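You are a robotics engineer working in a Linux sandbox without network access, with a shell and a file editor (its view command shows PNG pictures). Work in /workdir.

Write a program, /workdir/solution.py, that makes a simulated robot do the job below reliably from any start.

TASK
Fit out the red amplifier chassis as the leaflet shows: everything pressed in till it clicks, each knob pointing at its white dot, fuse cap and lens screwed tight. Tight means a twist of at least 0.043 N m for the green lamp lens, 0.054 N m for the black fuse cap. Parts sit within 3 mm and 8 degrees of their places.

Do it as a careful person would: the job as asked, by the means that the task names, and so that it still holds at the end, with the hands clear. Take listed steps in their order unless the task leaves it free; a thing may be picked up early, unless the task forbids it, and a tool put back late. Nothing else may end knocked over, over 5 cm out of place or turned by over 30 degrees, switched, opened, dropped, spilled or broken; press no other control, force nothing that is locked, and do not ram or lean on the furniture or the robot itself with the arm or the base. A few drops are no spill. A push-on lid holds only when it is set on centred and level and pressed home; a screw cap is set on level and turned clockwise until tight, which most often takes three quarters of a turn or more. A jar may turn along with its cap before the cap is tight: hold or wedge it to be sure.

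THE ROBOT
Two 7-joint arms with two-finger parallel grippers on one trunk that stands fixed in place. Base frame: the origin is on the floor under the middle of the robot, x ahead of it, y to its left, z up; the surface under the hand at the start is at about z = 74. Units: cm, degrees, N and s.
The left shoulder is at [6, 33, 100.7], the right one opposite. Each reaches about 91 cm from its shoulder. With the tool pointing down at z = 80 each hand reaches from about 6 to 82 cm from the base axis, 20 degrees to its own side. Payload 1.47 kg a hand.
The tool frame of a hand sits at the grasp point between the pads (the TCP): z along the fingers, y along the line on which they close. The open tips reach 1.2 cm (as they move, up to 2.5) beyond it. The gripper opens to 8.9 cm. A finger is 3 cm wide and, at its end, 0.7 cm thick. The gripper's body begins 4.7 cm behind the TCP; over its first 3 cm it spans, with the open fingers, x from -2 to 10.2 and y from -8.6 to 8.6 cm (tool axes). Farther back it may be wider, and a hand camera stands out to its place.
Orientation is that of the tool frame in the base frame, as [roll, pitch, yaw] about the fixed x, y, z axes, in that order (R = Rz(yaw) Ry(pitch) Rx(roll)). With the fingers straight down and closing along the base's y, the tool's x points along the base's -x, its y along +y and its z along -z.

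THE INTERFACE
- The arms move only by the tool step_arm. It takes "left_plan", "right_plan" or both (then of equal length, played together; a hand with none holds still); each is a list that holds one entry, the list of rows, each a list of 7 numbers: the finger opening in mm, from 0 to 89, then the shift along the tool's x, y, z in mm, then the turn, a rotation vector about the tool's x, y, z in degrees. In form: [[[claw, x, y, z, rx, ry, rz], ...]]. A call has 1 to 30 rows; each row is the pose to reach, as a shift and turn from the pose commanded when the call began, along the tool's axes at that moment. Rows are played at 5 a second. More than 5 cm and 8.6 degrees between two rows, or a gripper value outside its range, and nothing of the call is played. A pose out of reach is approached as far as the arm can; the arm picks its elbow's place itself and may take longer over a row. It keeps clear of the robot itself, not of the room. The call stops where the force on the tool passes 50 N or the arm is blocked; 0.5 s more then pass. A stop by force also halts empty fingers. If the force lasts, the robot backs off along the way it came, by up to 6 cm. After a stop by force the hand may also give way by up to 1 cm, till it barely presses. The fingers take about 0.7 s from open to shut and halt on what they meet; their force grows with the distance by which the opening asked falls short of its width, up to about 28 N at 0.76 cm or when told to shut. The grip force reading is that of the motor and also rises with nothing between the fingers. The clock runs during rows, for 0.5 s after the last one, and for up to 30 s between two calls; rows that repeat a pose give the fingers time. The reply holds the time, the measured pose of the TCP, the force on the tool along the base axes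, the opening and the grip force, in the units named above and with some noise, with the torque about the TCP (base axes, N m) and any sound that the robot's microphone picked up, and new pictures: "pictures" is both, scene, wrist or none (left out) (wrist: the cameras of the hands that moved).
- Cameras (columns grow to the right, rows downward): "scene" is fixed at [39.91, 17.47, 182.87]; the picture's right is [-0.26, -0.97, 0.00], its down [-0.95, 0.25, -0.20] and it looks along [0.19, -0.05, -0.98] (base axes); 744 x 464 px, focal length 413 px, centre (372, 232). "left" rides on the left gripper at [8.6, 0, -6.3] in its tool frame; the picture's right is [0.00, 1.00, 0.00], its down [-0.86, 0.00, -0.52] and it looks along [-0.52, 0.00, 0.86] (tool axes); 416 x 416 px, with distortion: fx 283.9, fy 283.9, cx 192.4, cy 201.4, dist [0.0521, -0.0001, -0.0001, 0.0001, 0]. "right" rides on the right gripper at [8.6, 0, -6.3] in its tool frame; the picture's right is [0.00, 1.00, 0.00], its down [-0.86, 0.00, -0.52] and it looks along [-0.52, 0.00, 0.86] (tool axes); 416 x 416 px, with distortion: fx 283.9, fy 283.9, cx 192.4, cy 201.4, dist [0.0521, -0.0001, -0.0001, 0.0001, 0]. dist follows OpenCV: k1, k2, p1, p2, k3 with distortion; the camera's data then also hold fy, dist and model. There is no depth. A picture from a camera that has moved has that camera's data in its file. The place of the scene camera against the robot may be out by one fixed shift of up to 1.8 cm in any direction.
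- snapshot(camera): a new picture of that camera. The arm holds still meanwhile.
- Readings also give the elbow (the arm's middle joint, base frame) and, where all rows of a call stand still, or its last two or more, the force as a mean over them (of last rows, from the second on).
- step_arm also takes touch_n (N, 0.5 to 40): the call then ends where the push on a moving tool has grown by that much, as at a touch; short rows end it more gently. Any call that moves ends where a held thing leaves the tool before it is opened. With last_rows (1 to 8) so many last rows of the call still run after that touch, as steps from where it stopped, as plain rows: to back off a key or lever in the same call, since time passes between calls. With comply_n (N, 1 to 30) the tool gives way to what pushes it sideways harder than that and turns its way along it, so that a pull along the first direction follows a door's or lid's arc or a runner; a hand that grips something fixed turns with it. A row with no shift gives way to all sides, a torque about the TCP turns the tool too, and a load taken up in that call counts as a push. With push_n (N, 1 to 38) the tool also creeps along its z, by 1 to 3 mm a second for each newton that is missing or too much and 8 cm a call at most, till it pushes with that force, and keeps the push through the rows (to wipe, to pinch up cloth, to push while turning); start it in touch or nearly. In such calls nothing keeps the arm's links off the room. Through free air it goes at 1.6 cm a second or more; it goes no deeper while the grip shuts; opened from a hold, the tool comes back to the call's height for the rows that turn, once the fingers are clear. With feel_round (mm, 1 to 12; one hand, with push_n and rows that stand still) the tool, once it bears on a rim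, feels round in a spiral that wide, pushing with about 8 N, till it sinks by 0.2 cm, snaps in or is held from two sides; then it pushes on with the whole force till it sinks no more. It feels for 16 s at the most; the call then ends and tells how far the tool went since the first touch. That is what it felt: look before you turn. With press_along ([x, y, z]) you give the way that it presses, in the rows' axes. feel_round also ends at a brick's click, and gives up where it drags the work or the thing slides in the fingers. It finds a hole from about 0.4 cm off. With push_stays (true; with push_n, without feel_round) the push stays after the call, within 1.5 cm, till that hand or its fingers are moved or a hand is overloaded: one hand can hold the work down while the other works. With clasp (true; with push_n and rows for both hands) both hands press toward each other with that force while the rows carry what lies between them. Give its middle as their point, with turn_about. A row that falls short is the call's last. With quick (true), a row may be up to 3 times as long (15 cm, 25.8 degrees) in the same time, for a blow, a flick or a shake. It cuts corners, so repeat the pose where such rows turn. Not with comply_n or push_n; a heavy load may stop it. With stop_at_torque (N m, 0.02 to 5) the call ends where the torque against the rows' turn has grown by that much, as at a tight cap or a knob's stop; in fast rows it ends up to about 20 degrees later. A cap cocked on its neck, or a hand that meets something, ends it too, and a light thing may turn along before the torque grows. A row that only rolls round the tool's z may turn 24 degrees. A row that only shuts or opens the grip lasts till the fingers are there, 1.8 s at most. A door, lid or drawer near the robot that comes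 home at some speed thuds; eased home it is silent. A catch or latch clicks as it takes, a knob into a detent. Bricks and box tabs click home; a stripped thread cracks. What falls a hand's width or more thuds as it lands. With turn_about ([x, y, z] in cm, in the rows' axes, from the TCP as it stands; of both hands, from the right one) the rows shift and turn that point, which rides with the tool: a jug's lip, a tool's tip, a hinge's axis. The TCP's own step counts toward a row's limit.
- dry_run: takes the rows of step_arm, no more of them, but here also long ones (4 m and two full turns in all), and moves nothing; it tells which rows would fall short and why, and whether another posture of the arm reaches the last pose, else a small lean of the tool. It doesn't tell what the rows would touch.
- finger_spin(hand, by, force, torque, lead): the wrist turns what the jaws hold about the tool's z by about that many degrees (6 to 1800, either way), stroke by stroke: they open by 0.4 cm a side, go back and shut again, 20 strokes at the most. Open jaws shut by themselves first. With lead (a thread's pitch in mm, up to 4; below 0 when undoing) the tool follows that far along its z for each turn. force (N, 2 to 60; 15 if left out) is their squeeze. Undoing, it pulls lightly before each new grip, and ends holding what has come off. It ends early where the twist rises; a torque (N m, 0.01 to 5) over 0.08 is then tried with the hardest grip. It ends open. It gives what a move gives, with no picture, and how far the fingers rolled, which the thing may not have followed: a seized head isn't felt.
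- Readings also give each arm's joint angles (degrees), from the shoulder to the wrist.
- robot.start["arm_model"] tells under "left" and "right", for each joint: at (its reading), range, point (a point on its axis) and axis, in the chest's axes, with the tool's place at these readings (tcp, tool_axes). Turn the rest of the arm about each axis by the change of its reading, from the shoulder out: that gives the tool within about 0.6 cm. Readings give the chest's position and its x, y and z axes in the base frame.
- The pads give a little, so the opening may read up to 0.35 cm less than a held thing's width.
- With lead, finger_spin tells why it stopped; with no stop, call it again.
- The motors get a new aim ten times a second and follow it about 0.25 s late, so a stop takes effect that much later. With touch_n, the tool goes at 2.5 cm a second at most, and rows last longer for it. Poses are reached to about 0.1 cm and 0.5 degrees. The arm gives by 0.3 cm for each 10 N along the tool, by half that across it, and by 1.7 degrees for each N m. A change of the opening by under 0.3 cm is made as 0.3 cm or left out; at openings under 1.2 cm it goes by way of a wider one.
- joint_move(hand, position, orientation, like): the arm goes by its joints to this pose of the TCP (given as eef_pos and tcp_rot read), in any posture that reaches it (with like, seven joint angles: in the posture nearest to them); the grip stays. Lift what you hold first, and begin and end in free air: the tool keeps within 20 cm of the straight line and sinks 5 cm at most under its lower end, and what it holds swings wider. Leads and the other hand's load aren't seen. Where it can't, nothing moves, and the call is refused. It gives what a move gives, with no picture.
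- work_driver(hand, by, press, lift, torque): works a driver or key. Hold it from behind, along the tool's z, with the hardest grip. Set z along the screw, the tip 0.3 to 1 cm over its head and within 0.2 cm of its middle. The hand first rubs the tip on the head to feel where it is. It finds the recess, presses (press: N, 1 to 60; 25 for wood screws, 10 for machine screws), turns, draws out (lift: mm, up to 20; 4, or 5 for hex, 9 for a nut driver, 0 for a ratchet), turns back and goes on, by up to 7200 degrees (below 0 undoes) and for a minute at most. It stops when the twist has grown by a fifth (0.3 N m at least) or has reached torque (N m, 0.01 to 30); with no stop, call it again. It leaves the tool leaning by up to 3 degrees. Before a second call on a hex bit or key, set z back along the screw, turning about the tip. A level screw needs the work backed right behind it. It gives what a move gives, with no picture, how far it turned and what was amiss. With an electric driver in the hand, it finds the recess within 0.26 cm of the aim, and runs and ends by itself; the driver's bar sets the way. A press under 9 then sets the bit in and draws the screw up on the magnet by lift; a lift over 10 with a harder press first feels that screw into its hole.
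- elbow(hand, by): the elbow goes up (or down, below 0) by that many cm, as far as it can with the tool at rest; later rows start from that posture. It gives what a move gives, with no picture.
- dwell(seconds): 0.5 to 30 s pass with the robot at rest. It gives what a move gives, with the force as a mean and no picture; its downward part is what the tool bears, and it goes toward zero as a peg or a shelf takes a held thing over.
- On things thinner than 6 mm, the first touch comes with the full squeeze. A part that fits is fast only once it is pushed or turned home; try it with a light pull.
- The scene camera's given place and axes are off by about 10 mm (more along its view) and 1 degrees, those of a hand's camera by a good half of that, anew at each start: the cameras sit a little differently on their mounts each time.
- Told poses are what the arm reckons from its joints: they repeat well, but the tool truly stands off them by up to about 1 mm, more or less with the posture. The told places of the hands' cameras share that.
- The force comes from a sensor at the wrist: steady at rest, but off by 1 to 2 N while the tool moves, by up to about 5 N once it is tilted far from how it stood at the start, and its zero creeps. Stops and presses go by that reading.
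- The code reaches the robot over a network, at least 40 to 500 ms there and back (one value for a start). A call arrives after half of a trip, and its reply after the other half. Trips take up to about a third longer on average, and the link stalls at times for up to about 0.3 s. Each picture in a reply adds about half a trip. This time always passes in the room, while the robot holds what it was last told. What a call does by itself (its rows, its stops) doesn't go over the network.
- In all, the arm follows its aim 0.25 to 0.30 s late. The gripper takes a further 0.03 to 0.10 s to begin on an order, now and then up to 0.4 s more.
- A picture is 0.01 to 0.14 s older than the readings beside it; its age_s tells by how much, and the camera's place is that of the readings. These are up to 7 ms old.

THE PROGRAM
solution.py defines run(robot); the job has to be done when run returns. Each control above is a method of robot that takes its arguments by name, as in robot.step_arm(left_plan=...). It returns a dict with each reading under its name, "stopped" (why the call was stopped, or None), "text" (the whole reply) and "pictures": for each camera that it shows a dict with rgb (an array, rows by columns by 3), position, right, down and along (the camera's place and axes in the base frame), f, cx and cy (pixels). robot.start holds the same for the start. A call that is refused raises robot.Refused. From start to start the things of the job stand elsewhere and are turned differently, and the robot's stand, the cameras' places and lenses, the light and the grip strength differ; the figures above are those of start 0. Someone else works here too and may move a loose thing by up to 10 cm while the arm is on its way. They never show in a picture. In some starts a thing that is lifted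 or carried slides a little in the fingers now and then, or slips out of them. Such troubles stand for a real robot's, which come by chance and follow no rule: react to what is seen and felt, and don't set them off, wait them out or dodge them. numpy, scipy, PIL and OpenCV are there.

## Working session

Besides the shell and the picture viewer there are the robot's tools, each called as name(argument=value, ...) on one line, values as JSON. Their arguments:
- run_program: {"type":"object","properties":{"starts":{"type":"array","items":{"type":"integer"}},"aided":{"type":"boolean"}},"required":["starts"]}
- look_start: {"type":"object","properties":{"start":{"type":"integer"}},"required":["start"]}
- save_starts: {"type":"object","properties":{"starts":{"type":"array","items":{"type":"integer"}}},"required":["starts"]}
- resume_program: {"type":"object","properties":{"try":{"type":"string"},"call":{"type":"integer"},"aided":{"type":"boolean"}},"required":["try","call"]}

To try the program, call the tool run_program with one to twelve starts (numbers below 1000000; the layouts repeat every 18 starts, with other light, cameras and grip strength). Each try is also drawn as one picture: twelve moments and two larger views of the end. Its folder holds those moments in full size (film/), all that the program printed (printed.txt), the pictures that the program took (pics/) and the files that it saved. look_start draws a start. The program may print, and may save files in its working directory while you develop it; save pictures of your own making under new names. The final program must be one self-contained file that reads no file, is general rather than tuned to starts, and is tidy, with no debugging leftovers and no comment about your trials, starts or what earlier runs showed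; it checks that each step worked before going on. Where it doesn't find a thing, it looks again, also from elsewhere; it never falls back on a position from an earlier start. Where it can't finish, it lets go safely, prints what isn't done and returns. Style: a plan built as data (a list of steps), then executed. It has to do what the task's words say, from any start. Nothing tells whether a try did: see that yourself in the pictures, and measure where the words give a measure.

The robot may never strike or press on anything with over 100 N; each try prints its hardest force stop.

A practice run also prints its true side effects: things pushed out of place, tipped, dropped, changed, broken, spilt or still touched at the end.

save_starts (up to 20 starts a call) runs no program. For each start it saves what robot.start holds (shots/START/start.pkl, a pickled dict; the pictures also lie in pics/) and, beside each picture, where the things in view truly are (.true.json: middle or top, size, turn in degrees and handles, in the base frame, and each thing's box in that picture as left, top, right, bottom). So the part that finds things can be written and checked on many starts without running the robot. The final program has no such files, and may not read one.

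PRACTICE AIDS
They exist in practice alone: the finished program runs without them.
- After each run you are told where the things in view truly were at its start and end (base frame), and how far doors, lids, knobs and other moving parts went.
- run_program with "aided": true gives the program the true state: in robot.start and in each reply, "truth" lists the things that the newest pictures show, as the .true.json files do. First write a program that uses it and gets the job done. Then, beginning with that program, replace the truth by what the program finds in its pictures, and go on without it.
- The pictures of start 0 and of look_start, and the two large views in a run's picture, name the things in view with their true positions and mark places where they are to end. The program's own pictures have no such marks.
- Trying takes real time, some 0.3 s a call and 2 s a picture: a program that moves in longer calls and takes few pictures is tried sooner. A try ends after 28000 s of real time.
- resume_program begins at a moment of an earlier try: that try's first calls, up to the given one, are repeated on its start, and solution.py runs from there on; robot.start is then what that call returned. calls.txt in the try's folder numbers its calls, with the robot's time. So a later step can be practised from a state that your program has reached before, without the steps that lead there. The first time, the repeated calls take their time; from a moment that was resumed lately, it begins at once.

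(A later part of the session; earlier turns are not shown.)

```bash
cd /workdir && cat tr.sh tw.sh && sh tr.sh '039*' | cut -c1-220; sh tw.sh '039*' | cut -c1-200
```

```text
# tr.sh run : troubles with the last move before each
python3 - "$@" <<'P'
import sys,re,glob
for r in sys.argv[1:]:
  for d in sorted(glob.glob(f'/workdir/runs/{r}')):
    L=open(d+'/log.txt').read().split('\n'); print('---',d.split('/')[-1]); last=''; n=0
    for i,l in enumerate(L):
        if l.startswith('=='): last=re.sub(r'(\.\d)\d',r'\1',re.sub(' +',' ',l[3:])).replace('[ ','[').replace(' ]',']')
        if l.startswith('TROUBLE'):
            t=L[i+1]; m=re.search(r't ([\d.]+) (\[[^]]*\])',t); why=re.sub(r'.*gap \S+ \S+ ?','',t)[:45]
            print(f'{i}:',l[8:],'|',last,'| t',m.group(1),re.sub(r'(\.\d)\d',r'\1',m.group(2)),why,L[i+2].strip()); last='"'
        if re.search('refused|strayed|no way  ',l): n+=1
    print('  refused/strayed',n)
P
for r in runs/$1; do echo -n "${r##*_}: "; grep "^== lamp.*seat\|^== fuse cap.*seat\|^== again\|  stop\|twist\|turned" $r/log.txt | sed 's/^== \(.*\) \[.*\] s \([0-9]*\) .*\] / \1 \2\//; s/  stop \([0-9]*\).*/ |\1:/; s/    twist -\?0\..*/./; s/    twist //; s/  turned / =/' | tr -d '\n' | cut -c1-260; done
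--- 039_start107
167: the shielding can 1 does not go into its place | shielding can [70.8 45.2 75.4] l 72 -> seat [78.4 29.2 80.]  | t 1020.7 [76.7, 29.3, 89.3] the force on the tool changed by as much as w #83
  refused/strayed 4
--- 039_start110
100: the arm finds no way | shielding can [53.9 33.2 75.3] l 90 -> bench [55.0 35.0 74.0]  | t 740.6 [53.9, 34.3, 83.3]  #58
124: the fingers met something beside the preamp valve | preamp valve [55.2 0.8 75.0] l 45 -> rack [62.5 23.1 74.8]  | t 1054.0 [53.6, 0.9, 77.4] the force on the tool changed by as much as w #88
168: the arm was stopped on its way | filter capacitor [56.8 10.9 75.7] l 58t-16 -> seat [68.9 5.0 80.0]  | t 1463.3 [59.8, 12.3, 91.1] the held thing left the tool; the commanded p heard  thud, thud, thud
183: no filter capacitor is to be found | " | t 1706.5 [75.5, 16.1, 94.9]  #166
196: no filter capacitor is to be found | " | t 1957.3 [75.5, 16.0, 95.0]  #208
  refused/strayed 5
--- 039_start115
  refused/strayed 5
--- 039_start117
152: the preamp valve is not where it was | preamp valve [68.6 40.8 75.0] l 45 -> seat [81.6 27.0 80.0]  | t 898.3 [53.8, 36.7, 86.9]  #76
225: the fingers met something beside the shielding can | shielding can [52.6 46.6 75.4] l 90wt50 -> bench [61.0 41.3 75.4]  | t 1366.5 [49.1, 44.9, 77.1] the force on the tool changed by as much as w #124
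253: the shielding can 3 does not go into its place | shielding can [58. 39.8 75.4] l 45 -> seat [82.9 20.9 80.0]  | t 1642.2 [81.3, 20.8, 89.6] the force on the tool changed by as much as w #160
  refused/strayed 2
--- 039_start124
  refused/strayed 14
--- 039_start138
182: the arm was stopped on its way | shielding can [47.8 45.7 75.3] l 52t-16 -> seat [78.0 16.7 79.9]  | t 1107.2 [59.3, 31.6, 82.0] the arm was blocked (forearm on something out #88
  refused/strayed 2
start107:  lamp lens 15/60 |1078:.(0.212) =1078 fuse cap 8/60 |1076:..................(0.226) =1076
start110: start115:  lamp lens 18/30 |1114:...(0.118) =1114 fuse cap 22/40 |1073:......(0.174) =1073
start117:  lamp lens 26/60 |1057:.............(0.228) =1057 fuse cap 40/60 |993:.............................. |1062:.................(0.247) =1062
start124:  lamp lens 18/20 |1071:.(0.179) =1071 fuse cap 22/30 |1073:..........(0.179) =1073
start138:  lamp lens 15/60 |1070:..(0.131) =1070 fuse cap 8/60 |1073:.....(0.126) =1073
```

View /workdir/runs/039_start110/film.png

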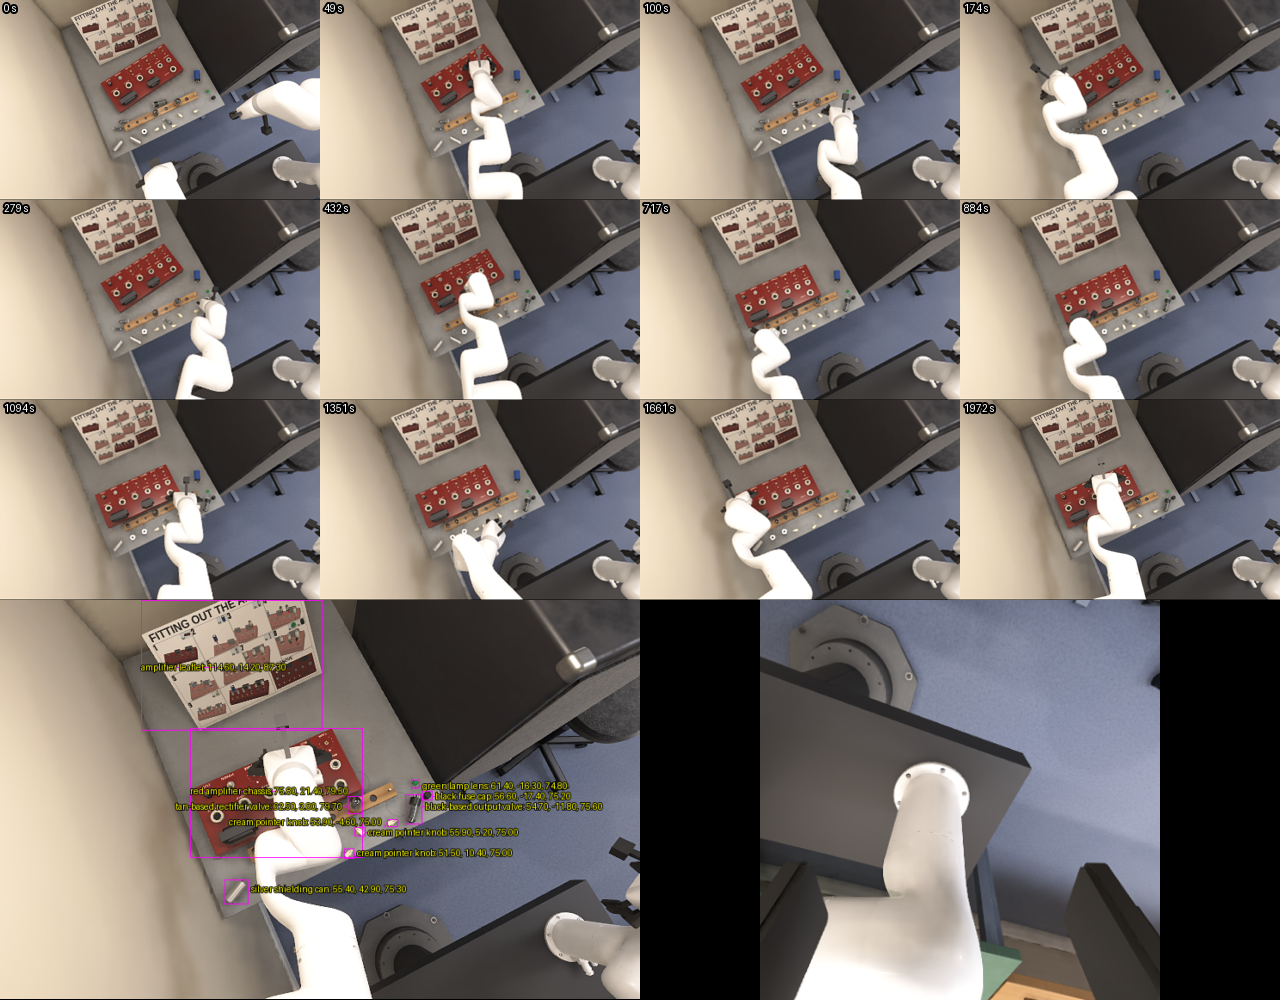

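```bash
cd /workdir && sed -n 60,200p runs/039_start110/log.txt | cut -c1-200
```

```text
  pulled t 519.5 [73.23, 32.81, 82.76] F [19.3, -4.3, -3.9] T [0.01, 0.43, -0.17] gap 4.59 28.0 
  pulled t 521.1 [72.71, 32.77, 82.75] F [16.2, -6.5, -6.3] T [0.15, -0.63, 0.12] gap 4.59 28.4 
  pulled t 522.7 [72.28, 32.79, 82.8] F [18.2, -8.3, -3.6] T [-0.34, -0.07, 0.35] gap 4.59 27.9 
  pulled t 524.3 [71.82, 32.83, 82.84] F [19.8, -9.8, -5.2] T [-0.05, 0.36, 0.0] gap 4.59 27.6 
  pulled t 525.9 [71.44, 32.85, 82.86] F [17.6, -12.3, -4.2] T [0.13, 0.42, 0.41] gap 4.59 28.0 
  pulled t 527.5 [71.05, 32.92, 82.91] F [19.6, -14.5, -6.4] T [0.08, 0.17, 0.16] gap 4.59 27.8 
  pulled t 529.2 [70.63, 32.97, 82.94] F [17.1, -15.5, -2.0] T [0.05, -0.41, -0.32] gap 4.59 27.9 
  pulled t 530.8 [70.26, 33.07, 82.98] F [19.4, -17.0, -5.7] T [-0.05, 0.16, 0.36] gap 4.59 28.3 
  pulled t 532.4 [69.69, 33.25, 83.07] F [16.0, -17.7, -9.1] T [-0.11, 0.08, 0.33] gap 4.59 27.9 
  pulled t 534.1 [69.35, 33.42, 83.08] F [18.8, -18.3, -9.5] T [-0.41, -0.16, -0.05] gap 4.59 28.3 
  pulled t 535.6 [69.06, 33.54, 83.15] F [19.6, -20.5, -3.5] T [-0.19, -0.37, -0.01] gap 4.59 28.4 
  pulled t 537.3 [68.57, 33.75, 83.2] F [20.1, -19.5, -10.1] T [-0.03, 0.02, 0.28] gap 4.59 27.4 
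  chassis (array([-0.1 , -0.35]), np.float64(0.07)) err [0.29 0.44] 0.3
  chassis (array([-0.09, -0.37]), np.float64(0.07)) err [0.29 0.44] 0.3
  chassis (array([-0.09, -0.37]), np.float64(0.08)) err [0.29 0.44] 0.3
  chassis (array([-0.09, -0.38]), np.float64(0.08)) err [0.29 0.44] 0.3
  now [76.7  20.06] 93.2 wanted [76.14 22.24] 92.5
needs [-0.15 -0.15 -0.15 -0.15 -0.15 -0.15 -0.15 -0.15 -0.15 -0.15 -0.15 -0.15 -0.15  2.6  -0.15 -0.15 -0.15 -0.15]
  handle ((-2.3, 7.3), 0, 7.0) 4 [0.02 3.24] t 597.0 [69.55, 17.19, 82.45] F [-0.4, -3.0, 1.6] T [-0.05, 0.18, -0.13] gap 6.99 27.8 
  pulled t 598.6 [69.54, 17.19, 82.45] F [4.4, -9.5, -0.6] T [0.23, 0.06, 0.47] gap 6.99 28.3 
  pulled t 600.2 [69.54, 17.19, 82.45] F [6.7, -15.0, -3.5] T [0.42, -0.3, 0.95] gap 6.99 27.8 
  pulled t 601.9 [69.51, 17.21, 82.45] F [11.0, -20.6, -5.9] T [0.17, -0.07, 0.71] gap 6.99 27.9 
  pulled t 603.5 [69.36, 17.32, 82.44] F [7.0, -22.3, -1.6] T [0.33, -0.34, 1.04] gap 6.99 28.1 
  pulled t 605.2 [69.18, 17.52, 82.46] F [7.4, -25.8, -4.9] T [0.12, 0.16, 0.4] gap 6.99 28.0 
  pulled t 606.8 [68.98, 17.8, 82.47] F [3.1, -28.4, -4.1] T [0.72, 0.07, 0.8] gap 6.99 28.0 
  pulled t 608.4 [68.82, 18.18, 82.48] F [1.0, -28.5, -3.6] T [0.45, 0.35, 0.32] gap 6.99 28.1 
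  pulled t 610.0 [68.69, 18.57, 82.48] F [-2.1, -29.4, -0.4] T [0.45, -0.21, 0.43] gap 6.99 27.6 
  pulled t 611.6 [68.61, 19.05, 82.51] F [-2.7, -29.3, -0.1] T [0.66, 0.12, 0.48] gap 6.99 28.2 
  chassis (array([ 0.06, -0.06]), np.float64(0.22)) err [0.09 0.13] -0.1
  chassis (array([ 0.06, -0.06]), np.float64(0.22)) err [0.09 0.13] -0.1
  chassis (array([ 0.06, -0.05]), np.float64(0.22)) err [0.09 0.13] -0.1
  chassis (array([ 0.06, -0.04]), np.float64(0.22)) err [0.09 0.13] -0.1
  now [75.95 21.49] 89.7 wanted [76.72 23.3 ] 87.2
needs [-0.15 -0.15 -0.15 -0.15 -0.15 -0.15 -0.15 -0.15 -0.15 -0.15 -0.15 -0.15 -0.15 -0.15 -0.15 -0.15 -0.15 -0.15]
  confirm 1.15 [-0.04 -0.04] 0.4 #56 err [ 0.06 -0.01  0.06]
== shielding can [53.96 33.29 75.36] l 90 -> bench [55.04 35.01 74.01] 
  last look 1.14 [0.06 0.4 ]
  confirm 1.16 [-0.02 -0.02] 0.0 #57 err [ 0.04 -0.03  0.06]
  grip short t 726.4 [54.16, 33.5, 76.76] F [-0.3, -0.4, -0.3] T [0.05, -0.04, -0.02] gap 2.67 25.3 
    strayed [ 49.  63. -22. 135.  66. -78.  23.] [111.4 111.1 -58.7 152.4  14.7 -13.7 112.7]
    no way [111.4 111.1 -58.7 152.4  14.7 -13.7 112.7] [ 49.  63. -22. 135.  66. -78.  23.] False
TROUBLE the arm finds no way
  then t 740.6 [53.91, 34.32, 83.33] F [1.3, -0.3, -0.2] T [-0.01, 0.0, 0.11] gap 2.64 24.2 
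      #58
  held #59 err [-0.01  0.06 -0.11] tilt 90
  touch [ 0.04  0.02 -0.08] t 764.1 [54.76, 35.02, 76.67] F [-0.5, -0.4, -0.3] T [0.04, -0.06, -0.02] gap 2.64 24.9 the force on the tool changed by as much as was as
  chassis (array([-0.  ,  0.01]), np.float64(0.01)) err [0.15 0.09] -0.3
   found 18 weakest [('knob', 0.98, '#75 err [ 0.06 -0.05  0.01]'), ('lamp lens', 0.95, '#75 err ')]
   found 0 weakest []
   ends shielding can 0.59 #77
   ends shielding can 1.02 #78
   ends fuse cap 0.75 #79
  chassis (array([ 0.01, -0.01]), np.float64(0.02)) err [0.15 0.09] -0.3
needs [-0.15 -0.15 -0.15 -0.15 -0.15 -0.15 -0.15 -0.15 -0.15 -0.15 -0.15 -0.15 -0.15 -0.15 -0.15 -0.15 -0.15 -0.15]
  confirm 0.96 [-0.34  0.28] 0.8 #82 err [-0.3   0.31 -0.04]
== shielding can [54.8  35.51 75.36] l 45 -> bench [55.04 33.51 74.01] 
  last look 0.98 [0.35 0.4 ]
  confirm 0.94 [0.   0.04] 0.4 #83 err [-0.3   0.35 -0.04]
  grip short t 975.2 [53.79, 35.42, 77.04] F [-0.7, -0.6, -0.1] T [0.05, -0.09, 0.06] gap 2.64 23.1 
  held #84 err [-0.64 -0.01  0.23] tilt 3
  touch [ 0.05 -0.    0.28] t 996.0 [53.42, 33.49, 78.41] F [-0.6, -0.7, 0.4] T [0.08, -0.1, 0.1] gap 2.61 22.5 the force on the tool changed by as much as was as
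  confirm 1.26 [ 0.04 -0.02] 0.0 #86 err [0.14 0.07 0.01]
== preamp valve [55.24  0.87 75.01] l 45 -> rack [62.55 23.12 74.86] 
  last look 1.24 [0.04 0.44]
  confirm 1.25 [-0.02  0.  ] 0.4 #87 err [0.12 0.07 0.01]
TROUBLE the fingers met something beside the preamp valve
  then t 1054.0 [53.67, 0.98, 77.44] F [-0.4, -1.2, 1.1] T [0.11, -0.1, 0.1] gap 3.45 0.0 the force on the tool changed by as much as was as
      #88
  chassis (array([-0., -0.]), np.float64(0.0)) err [0.15 0.09] -0.3
   found 18 weakest [('filter capacitor', 0.96, '#104 err [0.09 0.   0.06]'), ('lamp lens', 0.95, '#104 err ')]
   found 0 weakest []
   ends shielding can 0.66 #106
   ends fuse cap 0.75 #107
  chassis (array([0.01, 0.02]), np.float64(0.0)) err [0.15 0.09] -0.3
needs [-0.15 -0.15 -0.15 -0.15 -0.15 -0.15 -0.15 -0.15 -0.15 -0.15 -0.15 -0.15 -0.15 -0.15 -0.15 -0.15 -0.15 -0.15]
  confirm 1.24 [0.02 0.  ] 0.4 #110 err [0.14 0.07 0.01]
== preamp valve [55.24  0.87 75.01] l 30 -> rack [62.54 28.32 74.86] 
  last look 1.2 [0.02 0.44]
  confirm 1.23 [0. 0.] 0.0 #111 err [0.14 0.07 0.01]
  grip short t 1246.0 [54.15, 1.0, 76.77] F [-0.6, -0.7, -0.2] T [0.04, -0.05, 0.1] gap 2.01 24.3 
    refused [ 62.6  42.   -9.3 125.3  57.1 -47.3  -8.2] [ 85.  19. -32. 136.  64. -13.  88.] 0
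    refused [ 72.5  30.4 -19.2 130.7  60.6 -30.3  39.1] [ 85.  19. -32. 136.  64. -13.  88.] 2
  held #112 err [-0.16  0.06  0.06] tilt 1
  touch [0.02 0.03 0.74] t 1270.3 [60.8, 28.5, 79.54] F [-0.6, -0.7, -0.1] T [0.07, -0.03, 0.05] gap 1.95 24.1 the force on the tool changed by as much as was as
  feel [-0.06  0.03  0.13] t 1273.2 [60.63, 28.51, 78.89] F [-0.8, -0.9, 0.5] T [0.13, -0.06, 0.09] gap 1.95 23.7 it sank and bears again, or is held from two sides
  push [-0.   -0.01  0.12] t 1274.4 [60.68, 28.48, 78.88] F [-3.5, -1.1, 6.6] T [0.15, -0.02, 0.1] gap 1.95 24.2 
  push [-0.01 -0.    0.13] t 1275.7 [60.67, 28.49, 78.88] F [-4.5, -1.3, 10.1] T [0.13, -0.04, 0.08] gap 1.95 23.9 
  push [ 0.   -0.    0.13] t 1277.0 [60.66, 28.49, 78.87] F [-3.3, -0.8, 12.6] T [0.12, -0.11, 0.08] gap 1.95 24.3 
  push [ 0.03 -0.01  0.11] t 1278.2 [60.67, 28.48, 78.84] F [-5.4, -1.0, 17.9] T [0.12, -0.21, 0.07] gap 1.95 23.9 
  confirm 1.3 [0.   0.02] 0.0 #114 err [0.11 0.07 0.01]
== preamp valve [55.91 12.87 75.01] l 38 -> rack [62.55 23.12 74.86] 
  last look 1.26 [0.06 0.44]
  confirm 1.29 [0.02 0.02] 0.0 #115 err [0.13 0.09 0.01]
  grip short t 1341.5 [54.59, 11.95, 76.99] F [-0.2, -0.9, 0.3] T [0.05, 0.03, 0.09] gap 2.04 26.0 
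    refused [ 63.   25.2 -26.3 123.8 -68.8  42.3 132.7] [ 65.  28. -67. 126. -91. -52.  40.] 0
  held #116 err [ 0.02  0.02 -0.11] tilt 0
  touch [ 0.04  0.02 -0.  ] t 1369.2 [60.62, 23.44, 79.34] F [-0.8, -0.5, 0.5] T [0.06, -0.06, 0.08] gap 2.04 26.8 the force on the tool changed by as much as was as
  confirm 1.28 [ 0.02 -0.02] 0.3 #118 err [ 0.11 -0.02  0.06]
== filter capacitor [ 72.01 -14.62  75.76] l 120 -> bench [55.1   7.66 75.76] 
  last look 0.88 [0.04 0.  ]
  confirm 1.09 [0.   0.02] 0.0 #119 err [0.11 0.   0.06]
  grip short t 1405.2 [72.72, -14.93, 77.18] F [-0.8, -0.8, 0.3] T [0.1, -0.06, 0.08] gap 3.48 25.1 
  held #120 err [0.03 0.15 0.05] tilt 90
  touch [-0.04 -0.    0.13] t 1428.8 [56.83, 11.72, 77.32] F [-0.5, -0.7, -0.1] T [0.04, -0.03, -0.02] gap 3.48 25.0 the force on the tool changed by as much as was as
  confirm 1.15 [ 0.24 -0.1 ] 0.3 #122 err [ 0.1   0.01 -0.04]
== filter capacitor [56.8  10.91 75.76] l 58t-16 -> seat [68.95  5.03 80.01] 
  last look 1.15 [0.06 1.37]
  confirm 1.12 [ 0.   -0.02] 0.0 #123 err [ 0.1  -0.01 -0.04]
  grip short t 1457.2 [56.73, 12.04, 77.79] F [-1.0, -0.9, -0.1] T [0.12, -0.1, 0.07] gap 3.45 25.1 
TROUBLE the arm was stopped on its way
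  then t 1463.3 [59.85, 12.37, 91.17] F [-0.9, -0.9, 0.1] T [0.12, -0.08, 0.08] gap 2.49 0.0 the held thing left the tool; the commanded pose i
    heard  thud, thud, thud
      #124
  chassis (array([-0.,  0.]), np.float64(0.01)) err [0.15 0.09] -0.3
   found 16 weakest [('lamp lens', 0.95, '#140 err '), ('preamp valve', 0.88, '#140 err [0.03 0.02 0.01]')]
    strayed [  1.   4.  18. 129.  24. -10. -24.] [  4.8   4.3  10.4 130.1   1.6 -10.4  -4.2]
   found 16 weakest [('rectifier valve', 0.94, '#153 err [ 0.16 -0.    0.01]'), ('output valve', 0.93, '#153 err [0.07 0.08 0.01]')]
   found 0 weakest []
   found 0 weakest []
   found 0 weakest []
   ends shielding can 0.72 #163
   ends fuse cap 0.75 #164
  chassis (array([ 0.01, -0.02]), np.float64(0.02)) err [0.15 0.09] -0.3
needs [-0.15 -0.15 -0.15 -0.15 -0.15 -0.15 -0.15 -0.15 -0.15 -0.15 -0.15 -0.15 -0.15 -0.15 -0.15 -0.15 -0.15 -0.15]
TROUBLE no filter capacitor is to be found
  then t 1706.5 [75.54, 16.11, 94.97] F [-0.1, -0.8, -0.3] T [0.08, -0.01, 0.09] gap 8.85 0.1 
      #166
  chassis (array([ 0.01, -0.03]), np.float64(0.03)) err [0.15 0.09] -0.3
   found 16 weakest [('lamp lens', 0.95, '#182 err '), ('preamp valve', 0.88, '#182 err [0.03 0.02 0.01]')]
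   found 16 weakest [('rectifier valve', 0.95, '#195 err [-0.08  0.14  0.01]'), ('output valve', 0.93, '#195 err [ 0.07 -0.06  0.01]')]
   found 0 weakest []
   found 0 weakest []
   found 0 weakest []
   ends shielding can 0.83 #205
   ends fuse cap 0.75 #206
  chassis (array([0., 0.]), np.float64(0.01)) err [0.15 0.09] -0.3
needs [-0.15 -0.15 -0.15 -0.15 -0.15 -0.15 -0.15 -0.15 -0.15 -0.15 -0.15 -0.15 -0.15 -0.15 -0.15 -0.15 -0.15 -0.15]
TROUBLE no filter capacitor is to be found
  then t 1957.3 [75.55, 16.06, 95.01] F [-0.2, -0.2, -0.5] T [0.01, -0.05, 0.02] gap 8.85 0.1 
      #208
```

```bash
cd /workdir && sed -n 172,195p runs/039_start138/log.txt | cut -c1-330; echo; grep -n -i "force\b.*50\|passed\|blocked\|stopp" runs/039_start115/log.txt runs/039_start115/calls.txt | head -20; tail -5 runs/039_start115/printed.txt; head -5 runs/039_start115/calls.txt
```

```text
  push [ 0.   -0.09  0.14] t 1046.8 [77.77, 22.91, 84.13] F [-4.1, -0.3, 13.8] T [-0.11, -0.21, -0.04] gap 2.69 24.8 
    heard  snap
  push [ 0.   -0.11  0.03] t 1048.2 [77.75, 22.88, 84.01] F [-4.6, -0.3, 16.5] T [-0.1, -0.16, -0.05] gap 2.69 25.0 
  inspect #83 0.6 [0.02 0.  ]
  RESULT shielding can 1 #83 err [-0.03  0.12 -0.02] tilt 0 yaw -83 real 1024s
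  chassis (array([-0.  ,  0.02]), np.float64(0.01)) err [-0.13  0.18] 0.1
  confirm 0.97 [-0.   -0.12] 0.4 #86 err [-0.03  0.02  0.08]
== shielding can [47.87 45.72 75.38] l 52t-16 -> seat [78.08 16.73 79.98] 
  last look 0.92 [0.21 0.  ]
  confirm 0.96 [0.02 0.02] 0.0 #87 err [-0.01  0.04  0.08]
  grip short t 1100.6 [47.84, 44.74, 77.38] F [0.1, -0.2, 0.0] T [-0.07, -0.02, -0.01] gap 2.6 23.6 
TROUBLE the arm was stopped on its way
  then t 1107.2 [59.31, 31.61, 82.06] F [1.1, 0.9, 1.1] T [-0.14, 0.08, 0.02] gap 2.6 23.4 the arm was blocked (forearm on something outside)
      #88
    refused [ -1.7  45.   18.1  64.6 145.2 -68.6 -54. ] [ 45.  29. -47. 125. 111.  11. -91.] 0
  held #89 err [-0.01  0.07 -0.14] tilt 90
  touch [-0.04  0.02 -0.22] t 1135.2 [60.62, 40.99, 77.24] F [-0.1, 0.0, 0.4] T [-0.02, -0.06, 0.0] gap 2.6 23.5 the force on the tool changed by as much as was as
  chassis (array([0.01, 0.02]), np.float64(0.04)) err [-0.13  0.18] 0.1
  inspect #91 0.53 [0.06 0.  ]
  inspect #92 0.41 [0.46 0.  ]
  inspect #93 0.25 [0.08 0.  ]
  inspect #94 0.25 [0.06 0.  ]
  inspect #95 0.35 [0.03 0.  ]
  inspect #96 0.34 [0.03 0.  ]

runs/039_start115/log.txt:169:  push [-0.01  0.06  0.43] t 819.4 [71.1, 5.93, 84.55] F [-0.6, 0.3, 1.1] T [-0.03, -0.09, 0.02] gap 2.0 24.7 the force on the tool passed its limit at 50 N (th
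1 1.4 s step_arm
2 3.9 s joint_move
3 7.4 s joint_move
4 9.8 s joint_move
5 12.0 s joint_move
```

```bash
cd /workdir && sed -n 158,180p runs/039_start115/log.txt | cut -c1-400; cat src/i_job.py
```

```text
  confirm 1.11 [-0.18 -0.38] 0.4 #79 err [ 0.07 -0.12  0.18]
== preamp valve [49.87 -7.02 75.18] l 30 -> seat [72.23  4.43 80.13] 
  last look 1.04 [0.06 0.44]
  confirm 1.07 [ 0.02 -0.02] 0.4 #80 err [ 0.09 -0.14  0.18]
  grip short t 795.5 [49.04, -6.24, 76.95] F [-0.4, 0.1, 0.1] T [0.01, -0.03, 0.01] gap 2.0 25.1 
  held #81 err [-0.07  0.04 -0.02] tilt 0
  touch [-0.    0.01  0.43] t 814.4 [71.17, 5.84, 84.58] F [-0.4, 0.5, 0.3] T [0.03, 0.0, 0.01] gap 2.0 25.0 the force on the tool changed by as much as was as
  push [ 0.02 -0.    0.44] t 815.4 [71.18, 5.84, 84.59] F [-1.4, 0.6, 2.9] T [0.01, 0.03, -0.02] gap 2.0 25.2 
  push [ 0.02 -0.    0.44] t 816.4 [71.18, 5.85, 84.58] F [-3.6, 1.7, 6.5] T [-0.02, 0.05, -0.04] gap 2.0 24.7 
  push [ 0.02 -0.    0.43] t 817.4 [71.16, 5.86, 84.56] F [-2.9, 1.3, 7.9] T [-0.06, -0.02, -0.02] gap 2.0 25.2 
  push [0.01 0.   0.42] t 818.4 [71.15, 5.87, 84.55] F [-5.2, 2.4, 11.5] T [-0.08, 0.01, -0.04] gap 2.0 25.0 
  push [-0.01  0.06  0.43] t 819.4 [71.1, 5.93, 84.55] F [-0.6, 0.3, 1.1] T [-0.03, -0.09, 0.02] gap 2.0 24.7 the force on the tool passed its limit at 50 N (th
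  push [-0.    0.06  0.4 ] t 820.4 [71.12, 5.93, 84.52] F [-4.1, 1.5, 4.7] T [0.01, 0.0, -0.01] gap 2.0 25.0 
  push [-0.    0.06  0.39] t 821.4 [71.1, 5.94, 84.51] F [-4.2, 1.9, 6.8] T [-0.07, 0.0, -0.04] gap 2.0 25.3 
  push [-0.01  0.09  0.37] t 822.3 [71.08, 5.97, 84.48] F [-6.1, 3.2, 10.5] T [-0.03, 0.0, -0.02] gap 2.0 25.2 
  push [-0.04  0.09  0.2 ] t 823.3 [71.05, 5.97, 84.31] F [-4.3, 2.6, 10.4] T [-0.07, -0.03, -0.03] gap 2.0 25.0 
  push [-0.01  0.1   0.13] t 824.3 [71.07, 5.99, 84.23] F [-5.9, 3.3, 12.5] T [-0.13, -0.03, -0.06] gap 2.0 25.1 
    heard  snap
  push [-0.01  0.1  -0.19] t 825.3 [71.06, 6.0, 83.91] F [-3.5, 2.2, 11.6] T [-0.17, -0.12, -0.01] gap 2.0 24.7 
  inspect #82 0.37 [0.02 0.  ]
  RESULT preamp valve 2 #82 err [ 0.03 -0.07  0.08] tilt 1 yaw 31 real 792s
  chassis (array([0.02, 0.02]), np.float64(0.0)) err [ 0.12 -0.18] 0.3
  confirm 1.11 [0. 0.] 0.9 #85 err [ 0.05 -0.06  0.18]


# ---------------------------------------------------------------- the job

# How high over its seat a part may bear and still count as entered, for each way of fitting.
MOUTH = {"press": 2.0, "cover": 3.5, "drop": 0.85, "screw": 0.6}
THREAD = (800, 2000)    # the least and the most turning that a screwed part may take


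class Job:
    def __init__(self, robot):
        readings = dict(robot.start)
        self.hand, spare = (Hand(robot, side, readings) for side in HANDS)
        self.hand.other, spare.other = spare, self.hand
        self.eyes = Eyes(self.hand)
        self.mishaps = (Trouble, robot.Refused)
        self.world = self.planner = None
        self.done = set()
        self.part = self.grasp = None       # what the hand holds, and how
        self.zero = None                    # the wrench on the tool just before it came down

    def use(self, hand):
        """Goes on with this hand, and sends the other one to its rest."""
        if hand is not self.hand:
            self.hand.swing(self.hand.rest, *self.eyes.unsurveyed())
            self.hand = hand

    def draw_near(self):
        """Pulls the chassis nearer where some of its seats are out of reach."""
        world, planner = self.world, self.planner
        for _ in range(7):
            limits = planner.reach_limits()
            pulls = [] if limits is None else planner.pulls(limits)
            if not pulls:
                break
            world.reserved = Solids([box(*CHASSIS, frame) for _, frames in pulls for frame in frames])
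            self.handle(planner.clearing_move)
            self.pull(*pulls[0])
        world.reserved = Solids()

    def pull(self, handle, frames):
        """Slides the chassis through these frames, as far as it follows the hand."""
        hand, world = self.hand, self.world
        grip = self.planner.handle_grip(handle)
        if grip is None:
            raise Trouble("the chassis cannot be gripped")
        hand.grip(grip.gap)
        hand.swing(grip.q, world.solids())
        zero = hand.wrench(1)
        if hand.approach(grip.tool, 0.5, 5) > 0.5 or abs(hand.grip(0) - handle[2] - 0.3) > 1.0:
            raise Trouble("the fingers missed the transformer")
        note(hand, f'handle {handle} {len(frames)} {(frames[-1] - world.chassis)[:2, 3]}')  #L
        hold, width = inverse(world.chassis) @ hand.pose, hand.gap
        way = [between(a, b, share) for a, b in zip([world.chassis, *frames], frames) for share in (0.5, 1)]
        steps = [b @ inverse(a) for a, b in zip([world.chassis, *way], way)]
        for step in steps[:1] + steps:
            hand.haul(step, zero)
            note(hand, f'pulled')  #L
            if np.linalg.norm(hand.force(zero)) > 43 or abs(hand.gap - width) > 0.6:
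                break
        hand.ease(zero)
        moved = hand.pose @ inverse(hold)
        world.move_chassis(pose((*moved[:2, 3], world.chassis[2, 3]), turn(Z, heading(moved[:3, 0]))))
        hand.grip(grip.gap)
        hand.shift(grip.goal.rise * Z, 1.0)
        self.eyes.locate_chassis(moved=True)
        log('  now', world.chassis[:2, 3], heading(world.chassis[:3, 0]).round(1), 'wanted', frames[-1][:2, 3], heading(frames[-1][:3, 0]).round(1))  #L

    @property
    def held_frame(self):
        return self.hand.pose @ inverse(self.grasp.tool)

    def height(self, put):
        """How high the held part stands over its place."""
        return self.held_frame[2, 3] - put.frame[2, 3]

    def holds(self):
        return self.hand.laden and abs(self.hand.gap - self.grasp.width) < 0.35

    def check_hold(self):
        if not self.holds():
            raise Trouble(f"the {self.part.kind.name} slipped from the fingers")

    def close_on(self, part, grasp, tool, rise):
        """Comes down round a part, at last square to the line between the pads, and grips it."""
        hand, back = self.hand, unit(Z - tool[2, 1] * tool[:3, 1])
        hand.move(shifted(tool, rise * Z))
        if hand.approach(shifted(tool, 1.5 * back), 0.5, 5) > 0.3 or hand.approach(tool, 0.25, 5) > 0.3:
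            self.world.failed.append(tool)
            raise Trouble(f"the fingers met something beside the {part.kind.name}")
        hand.grip(grasp.width - 1)
        note(hand, f'grip short')  #L
        sag = inverse(tool) @ hand.pose
        self.grasp = Grasp(grasp.tool @ pose(sag[:3, 3] * (1, 0, 1)), grasp.width)
        if not self.holds():
            raise Trouble(f"the {part.kind.name} is not between the pads")
        self.part = part
        self.world.parts.remove(part)
        hand.load = np.c_[apply(inverse(self.grasp.tool), part.kind.spheres[:, :3]), part.kind.spheres[:, 3]]

    def take(self, move, scans):
        """Picks the part up, after a last look at it."""
        hand, part, pick = self.hand, move.part, move.pick
        hand.grip(pick.gap)
        hand.swing(pick.q, self.world.solids())
        planned = part.frame
        if hand is self.eyes.hand and not self.eyes.still_there(part, scans):
            self.eyes.examine(part)
            if apart(part.frame, planned)[0] > 0.5:
                raise Trouble(f"the {part.kind.name} has been moved")
            hand.swing(pick.q, self.world.solids())
        tool = part.frame @ inverse(planned) @ pick.tool
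        self.close_on(part, move.grasp, tool, pick.goal.rise)
        hand.shift(2 * Z, 0.6)
        hand.move(shifted(tool, pick.goal.rise * Z), 1.2)
        self.check_hold()

    def take_again(self, step):
        """Grips the part that stands in the step's seat but is not fast yet."""
        grasp, put = self.planner.grip_again(step)
        log('== again', step.name, round(np.degrees(np.arccos(min(1, -grasp.tool[2, 2])))), put.goal.sweep or '')  #L
        self.hand.grip(put.gap)
        self.hand.swing(put.q, self.world.solids())
        self.zero, self.hand.clicked = self.hand.wrench(1), False
        self.close_on(self.world.placed[step], grasp, put.tool, put.goal.rise)
        del self.world.placed[step]
        return put

    def lower(self, put, travel):
        """Brings the held part down on its place until it bears; tells how high over that it then is."""
        hand, tool = self.hand, put.frame @ self.grasp.tool
        hand.clicked = False
        hand.swing(put.q, self.world.solids())
        hand.move(shifted(tool, put.goal.rise * Z))
        self.zero = hand.wrench(1)
        self.eyes.picture(); log('  held', held(self))  #L
        self.check_hold()
        if hand.approach(shifted(tool, (travel + 0.6) * Z), 0.3, 4) < 0.2:
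            hand.approach(shifted(tool, -0.5 * Z), 0.15, 3)
        self.check_hold()
        note(hand, f'touch {self.held_frame[:3, 3] - put.frame[:3, 3]}')  #L
        return self.height(put)

    def feel_in(self, put):
        self.hand.feel_in(9, 0.45)
        note(self.hand, f'feel {self.held_frame[:3, 3] - put.frame[:3, 3]}')  #L
        return self.height(put)

    def push(self, put, force):
        """Presses the held part down with up to this force, and with half of it while it is still on a rim."""
        hand, centre = self.hand, (self.hand.pose[:3, 3] + (put.frame @ self.grasp.tool)[:3, 3]) / 2
        for _ in range(22):
            height = self.height(put)
            if hand.clicked or not -0.7 < height < 2 or hand.force(self.zero)[2] > force * (0.5 if height > 0.6 else 1):
                break
            hand.bear_down(self.zero, centre)
            note(hand, f'push {self.held_frame[:3, 3] - put.frame[:3, 3]}')  #L
        return self.height(put)

    def release(self, put, step=None):
        """Lets the held part go, in the step's seat if there is one, and lifts the hand off it."""
        hand, part = self.hand, self.part
        hand.ease(self.zero)
        hand.grip(put.gap)
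        part.frame, part.fitted = put.frame, step is not None
        self.world.parts.append(part)
        if step:
            self.world.placed[step] = part
        self.part, hand.load = None, np.zeros((0, 4))
        hand.shift(2 * Z, 0.7)
        hand.shift((put.goal.rise - 2) * Z, 1.5)

    def set_down(self, put):
        """Puts the held part on the bench top or into the rack."""
        sinks = self.part.kind.pins if put.goal.place == "rack" else 0.0
        height = self.lower(put, sinks)
        for _ in range(2):
            if sinks and height > 0.45:
                self.feel_in(put)
                height = self.push(put, 14)
        if height > (0.45 if sinks else 1.0 if put.frame[2, 2] > 0.8 else 2.2):
            self.world.failed.append(put.tool)
            raise Trouble(f"the {self.part.kind.name} does not come down on its place")
        self.release(put)

    def slide(self, move):
        """Draws a part over the bench top under the finger tips."""
        hand, pick = self.hand, move.pick
        hand.grip(pick.gap)
        hand.swing(pick.q, self.world.solids())
        hand.move(shifted(pick.tool, pick.goal.rise * Z))
        if not 0.1 < hand.approach(shifted(pick.tool, -0.6 * Z), 0.15, 3) < 1.1:
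            raise Trouble(f"the fingers missed the {move.part.kind.name}")
        note(hand, f'slide {(hand.pose - pick.tool)[:3, 3]}')  #L
        hand.shift((move.put.tool - pick.tool)[:3, 3], 0.2, push_n=6)
        note(hand, f'slid {(hand.pose - move.put.tool)[:3, 3]}')  #L
        hand.shift(pick.goal.rise * Z, 0.5)
        move.part.frame = move.put.frame

    def handle(self, next_move):
        """Makes the moves that next_move gives, until there is none or one to a seat: then it ends holding the part."""
        examined = {}
        for _ in range(24):
            move = next_move()
            if move is None:
                return None
            if move.part not in examined:
                examined[move.part] = self.eyes.examine(move.part)
                continue
            log('==', move.part.kind.name, move.part.middle, 's' if move.part.stands else 'l', gtag(move), '->', move.put.goal.place, move.put.frame[:3, 3], move.put.goal.sweep or '')  #L
            scans = examined.pop(move.part)
            self.world.left.setdefault(move.part, []).append(move.part.frame)
            if move.put.goal.place == "slide":
                self.slide(move)
                continue
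            self.use(move.hand)
            self.take(move, scans)
            if move.put.goal.place == "seat":
                return move.put
            self.set_down(move.put)
            self.use(self.eyes.hand)
        raise Trouble("no good grasp is to be had")

    def enter(self, step, put):
        """Brings the held part into the mouth of its seat."""
        height = self.lower(put, step.travel)
        if step.way in ("drop", "screw") and height > MOUTH[step.way] - 0.08:
            height = self.feel_in(put)
        if height > MOUTH[step.way]:
            raise Trouble(f"the {step.name} does not go into its place")

    def press(self, step, put):
        for attempt in range(4):
            if attempt:
                self.hand.ease(self.zero)
                self.feel_in(put)
            self.push(put, 34)
            if self.hand.clicked:
                return
        raise Trouble(f"the {step.name} does not click home")

    cover = press

    def drop(self, step, put):
        """Nothing is left to do: the part falls home when the fingers open."""

    def screw(self, step, put):
        hand, part, axis = self.hand, self.part, put.frame[:3, 3]
        home, resisted = put.frame @ self.grasp.tool, False
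        while part.turned < THREAD[1]:
            start = hand.pose
            if resisted and self.tighten(step, put):
                break
            resisted = not resisted and not hand.turn_down(axis, put.goal.sweep, stop_at_torque=0.08)
            part.turned += max(apart(start, hand.pose)[1], 5)
            if resisted: note(hand, f'stop {part.turned:.0f}')  #L
            hand.grip(put.gap)
            hand.move(home)
            hand.move(home)
            self.zero = hand.wrench() if resisted else self.zero
            hand.grip(step.kind.width - 1)
            self.check_hold()
        log('  turned', round(part.turned))  #L
        if not THREAD[0] < part.turned < THREAD[1]:
            raise Trouble(f"the {step.name} does not run on its thread")

    def tighten(self, step, put):
        """Turns the gripped part on by little steps; True, with open fingers, once it is clearly tight.

        The sensor's zero drifts as the tool turns, so a high reading is checked against one with open fingers."""
        hand, axis, enough = self.hand, put.frame[:3, 3], step.torque + 0.05
        for _ in range(put.goal.sweep // 2):
            hand.turn_down(axis, 2)
            gripped = hand.wrench()
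            log('    twist', round(hand.twist(gripped - self.zero, axis), 3))  #L
            if hand.twist(gripped - self.zero, axis) > enough + 0.01:
                hand.grip(put.gap)
                self.zero = hand.wrench()
                log('    twist', f'({hand.twist(gripped - self.zero, axis):.3f})')  #L
                if hand.twist(gripped - self.zero, axis) > enough:
                    return True
                hand.grip(step.kind.width - 1)
        return False

    def fit(self, step):
        world, planner = self.world, self.planner
        self.eyes.locate_chassis()
        if not world.placed or not planner.seatable(step, world.chassis):
            self.draw_near()
        again = step in world.placed
        put = self.take_again(step) if again else self.handle(lambda: planner.next_move(step))
        entered = again
        try:
            if not again:
                self.enter(step, put)
                entered = True
            getattr(self, step.way)(step, put)
        except Trouble:
            if self.holds():
                world.failed.append(put.tool)
            if entered and step.way != "press":
                self.release(put, step)
            raise
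        self.release(put, step)
        self.done.add(step)
        self.hand.shunned.clear()
        if not self.verify([step]):
            raise Trouble(f"the {step.name} does not sit in its place")
        log('  RESULT', step.name, result(self, world.placed[step]))  #L

    def verify(self, steps):
        """Looks at the uncovered parts of these steps; a step whose part is not in its seat is due again."""
        placed = self.world.placed
        covered = {earlier for earlier in steps for later in placed
                   if later.seat[:2] == earlier.seat[:2] and PLAN.index(later) > PLAN.index(earlier)}
        lost = [step for step in steps if step in placed and step not in covered and not self.eyes.inspect(step)]
        for step in lost:
            log('  LOST', step.name)  #L
            self.world.parts.remove(placed.pop(step))
            self.done.discard(step)
        return not lost

    def let_go(self):
        """Empties the hand safely and lifts it clear."""
        hand = self.hand
        hand.wrench(1)
        if not (self.part and hand.laden):
            self.part, hand.load = None, np.zeros((0, 4))
            hand.grip(hand.gap + 0.8)
        hand.shift(8 * Z, 1.0)
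        if self.part and hand.laden:
            kind, solids, planner = self.part.kind, self.world.solids(), Planner(hand, self.world)
            self.grasp = Grasp(self.grasp.tool, hand.gap)
            goals = (planner.free_places(self.part, upright) for upright in (kind in PINCHES, kind not in PINCHES))
            put = next(filter(None, (planner.put(kind, self.grasp, goal, solids) for goal in goals)), None)
            if put is None:
                raise Trouble(f"no place to put the {kind.name} down")
            self.set_down(put)
        self.part, hand.load = None, np.zeros((0, 4))
        hand.climb(self.eyes.unsurveyed())
        hand.grip(8.9)
        self.use(self.eyes.hand)

    def work(self):
        """Does the steps of the plan in their order; after a mishap it tidies up, looks at everything and goes on."""
        self.hand.grip(8.9)
        spare = self.hand.other
        spare.go([pose((22, -30, 108), pointing(20))], UNSEEN)
        spare.rest, self.hand.rest = spare.joints, self.hand.posture([pose((36, 30, 110), pointing(0))], Solids())
        self.world = self.eyes.find_bench()
        self.planner = Planner(self.hand, self.world)
        mishaps, in_a_row = 0, 0
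        while True:
            try:
                if in_a_row:
                    self.let_go()
                    self.eyes.locate_chassis()
                    self.verify(PLAN)
                if in_a_row or not self.world.parts:
                    self.eyes.survey()
                step = next((step for step in PLAN if step not in self.done), None)
                if step:
                    self.fit(step)
                elif self.verify(PLAN):
                    return
                else:
                    raise Trouble("a part has come out again")
                in_a_row = 0
            except self.mishaps:
                import sys; mishap = sys.exc_info()[1]  #L
                log('TROUBLE', mishap); note(self.hand, 'then'); self.eyes.picture(); log('     ', f'#{len(PICS) - 1}')  #L
                mishaps, in_a_row = mishaps + 1, in_a_row + 1
                if mishaps > 15 or in_a_row > 4:
                    raise


def run(robot):
    job = Job(robot)
    try:
        job.work()
    except job.mishaps as mishap:
        print(f"Stopped: {mishap}. Not done: {', '.join(step.name for step in PLAN if step not in job.done)}.")
        if job.planner:
            with suppress(*job.mishaps):
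                job.let_go()
    finally:  #L
        dump()  #L
```

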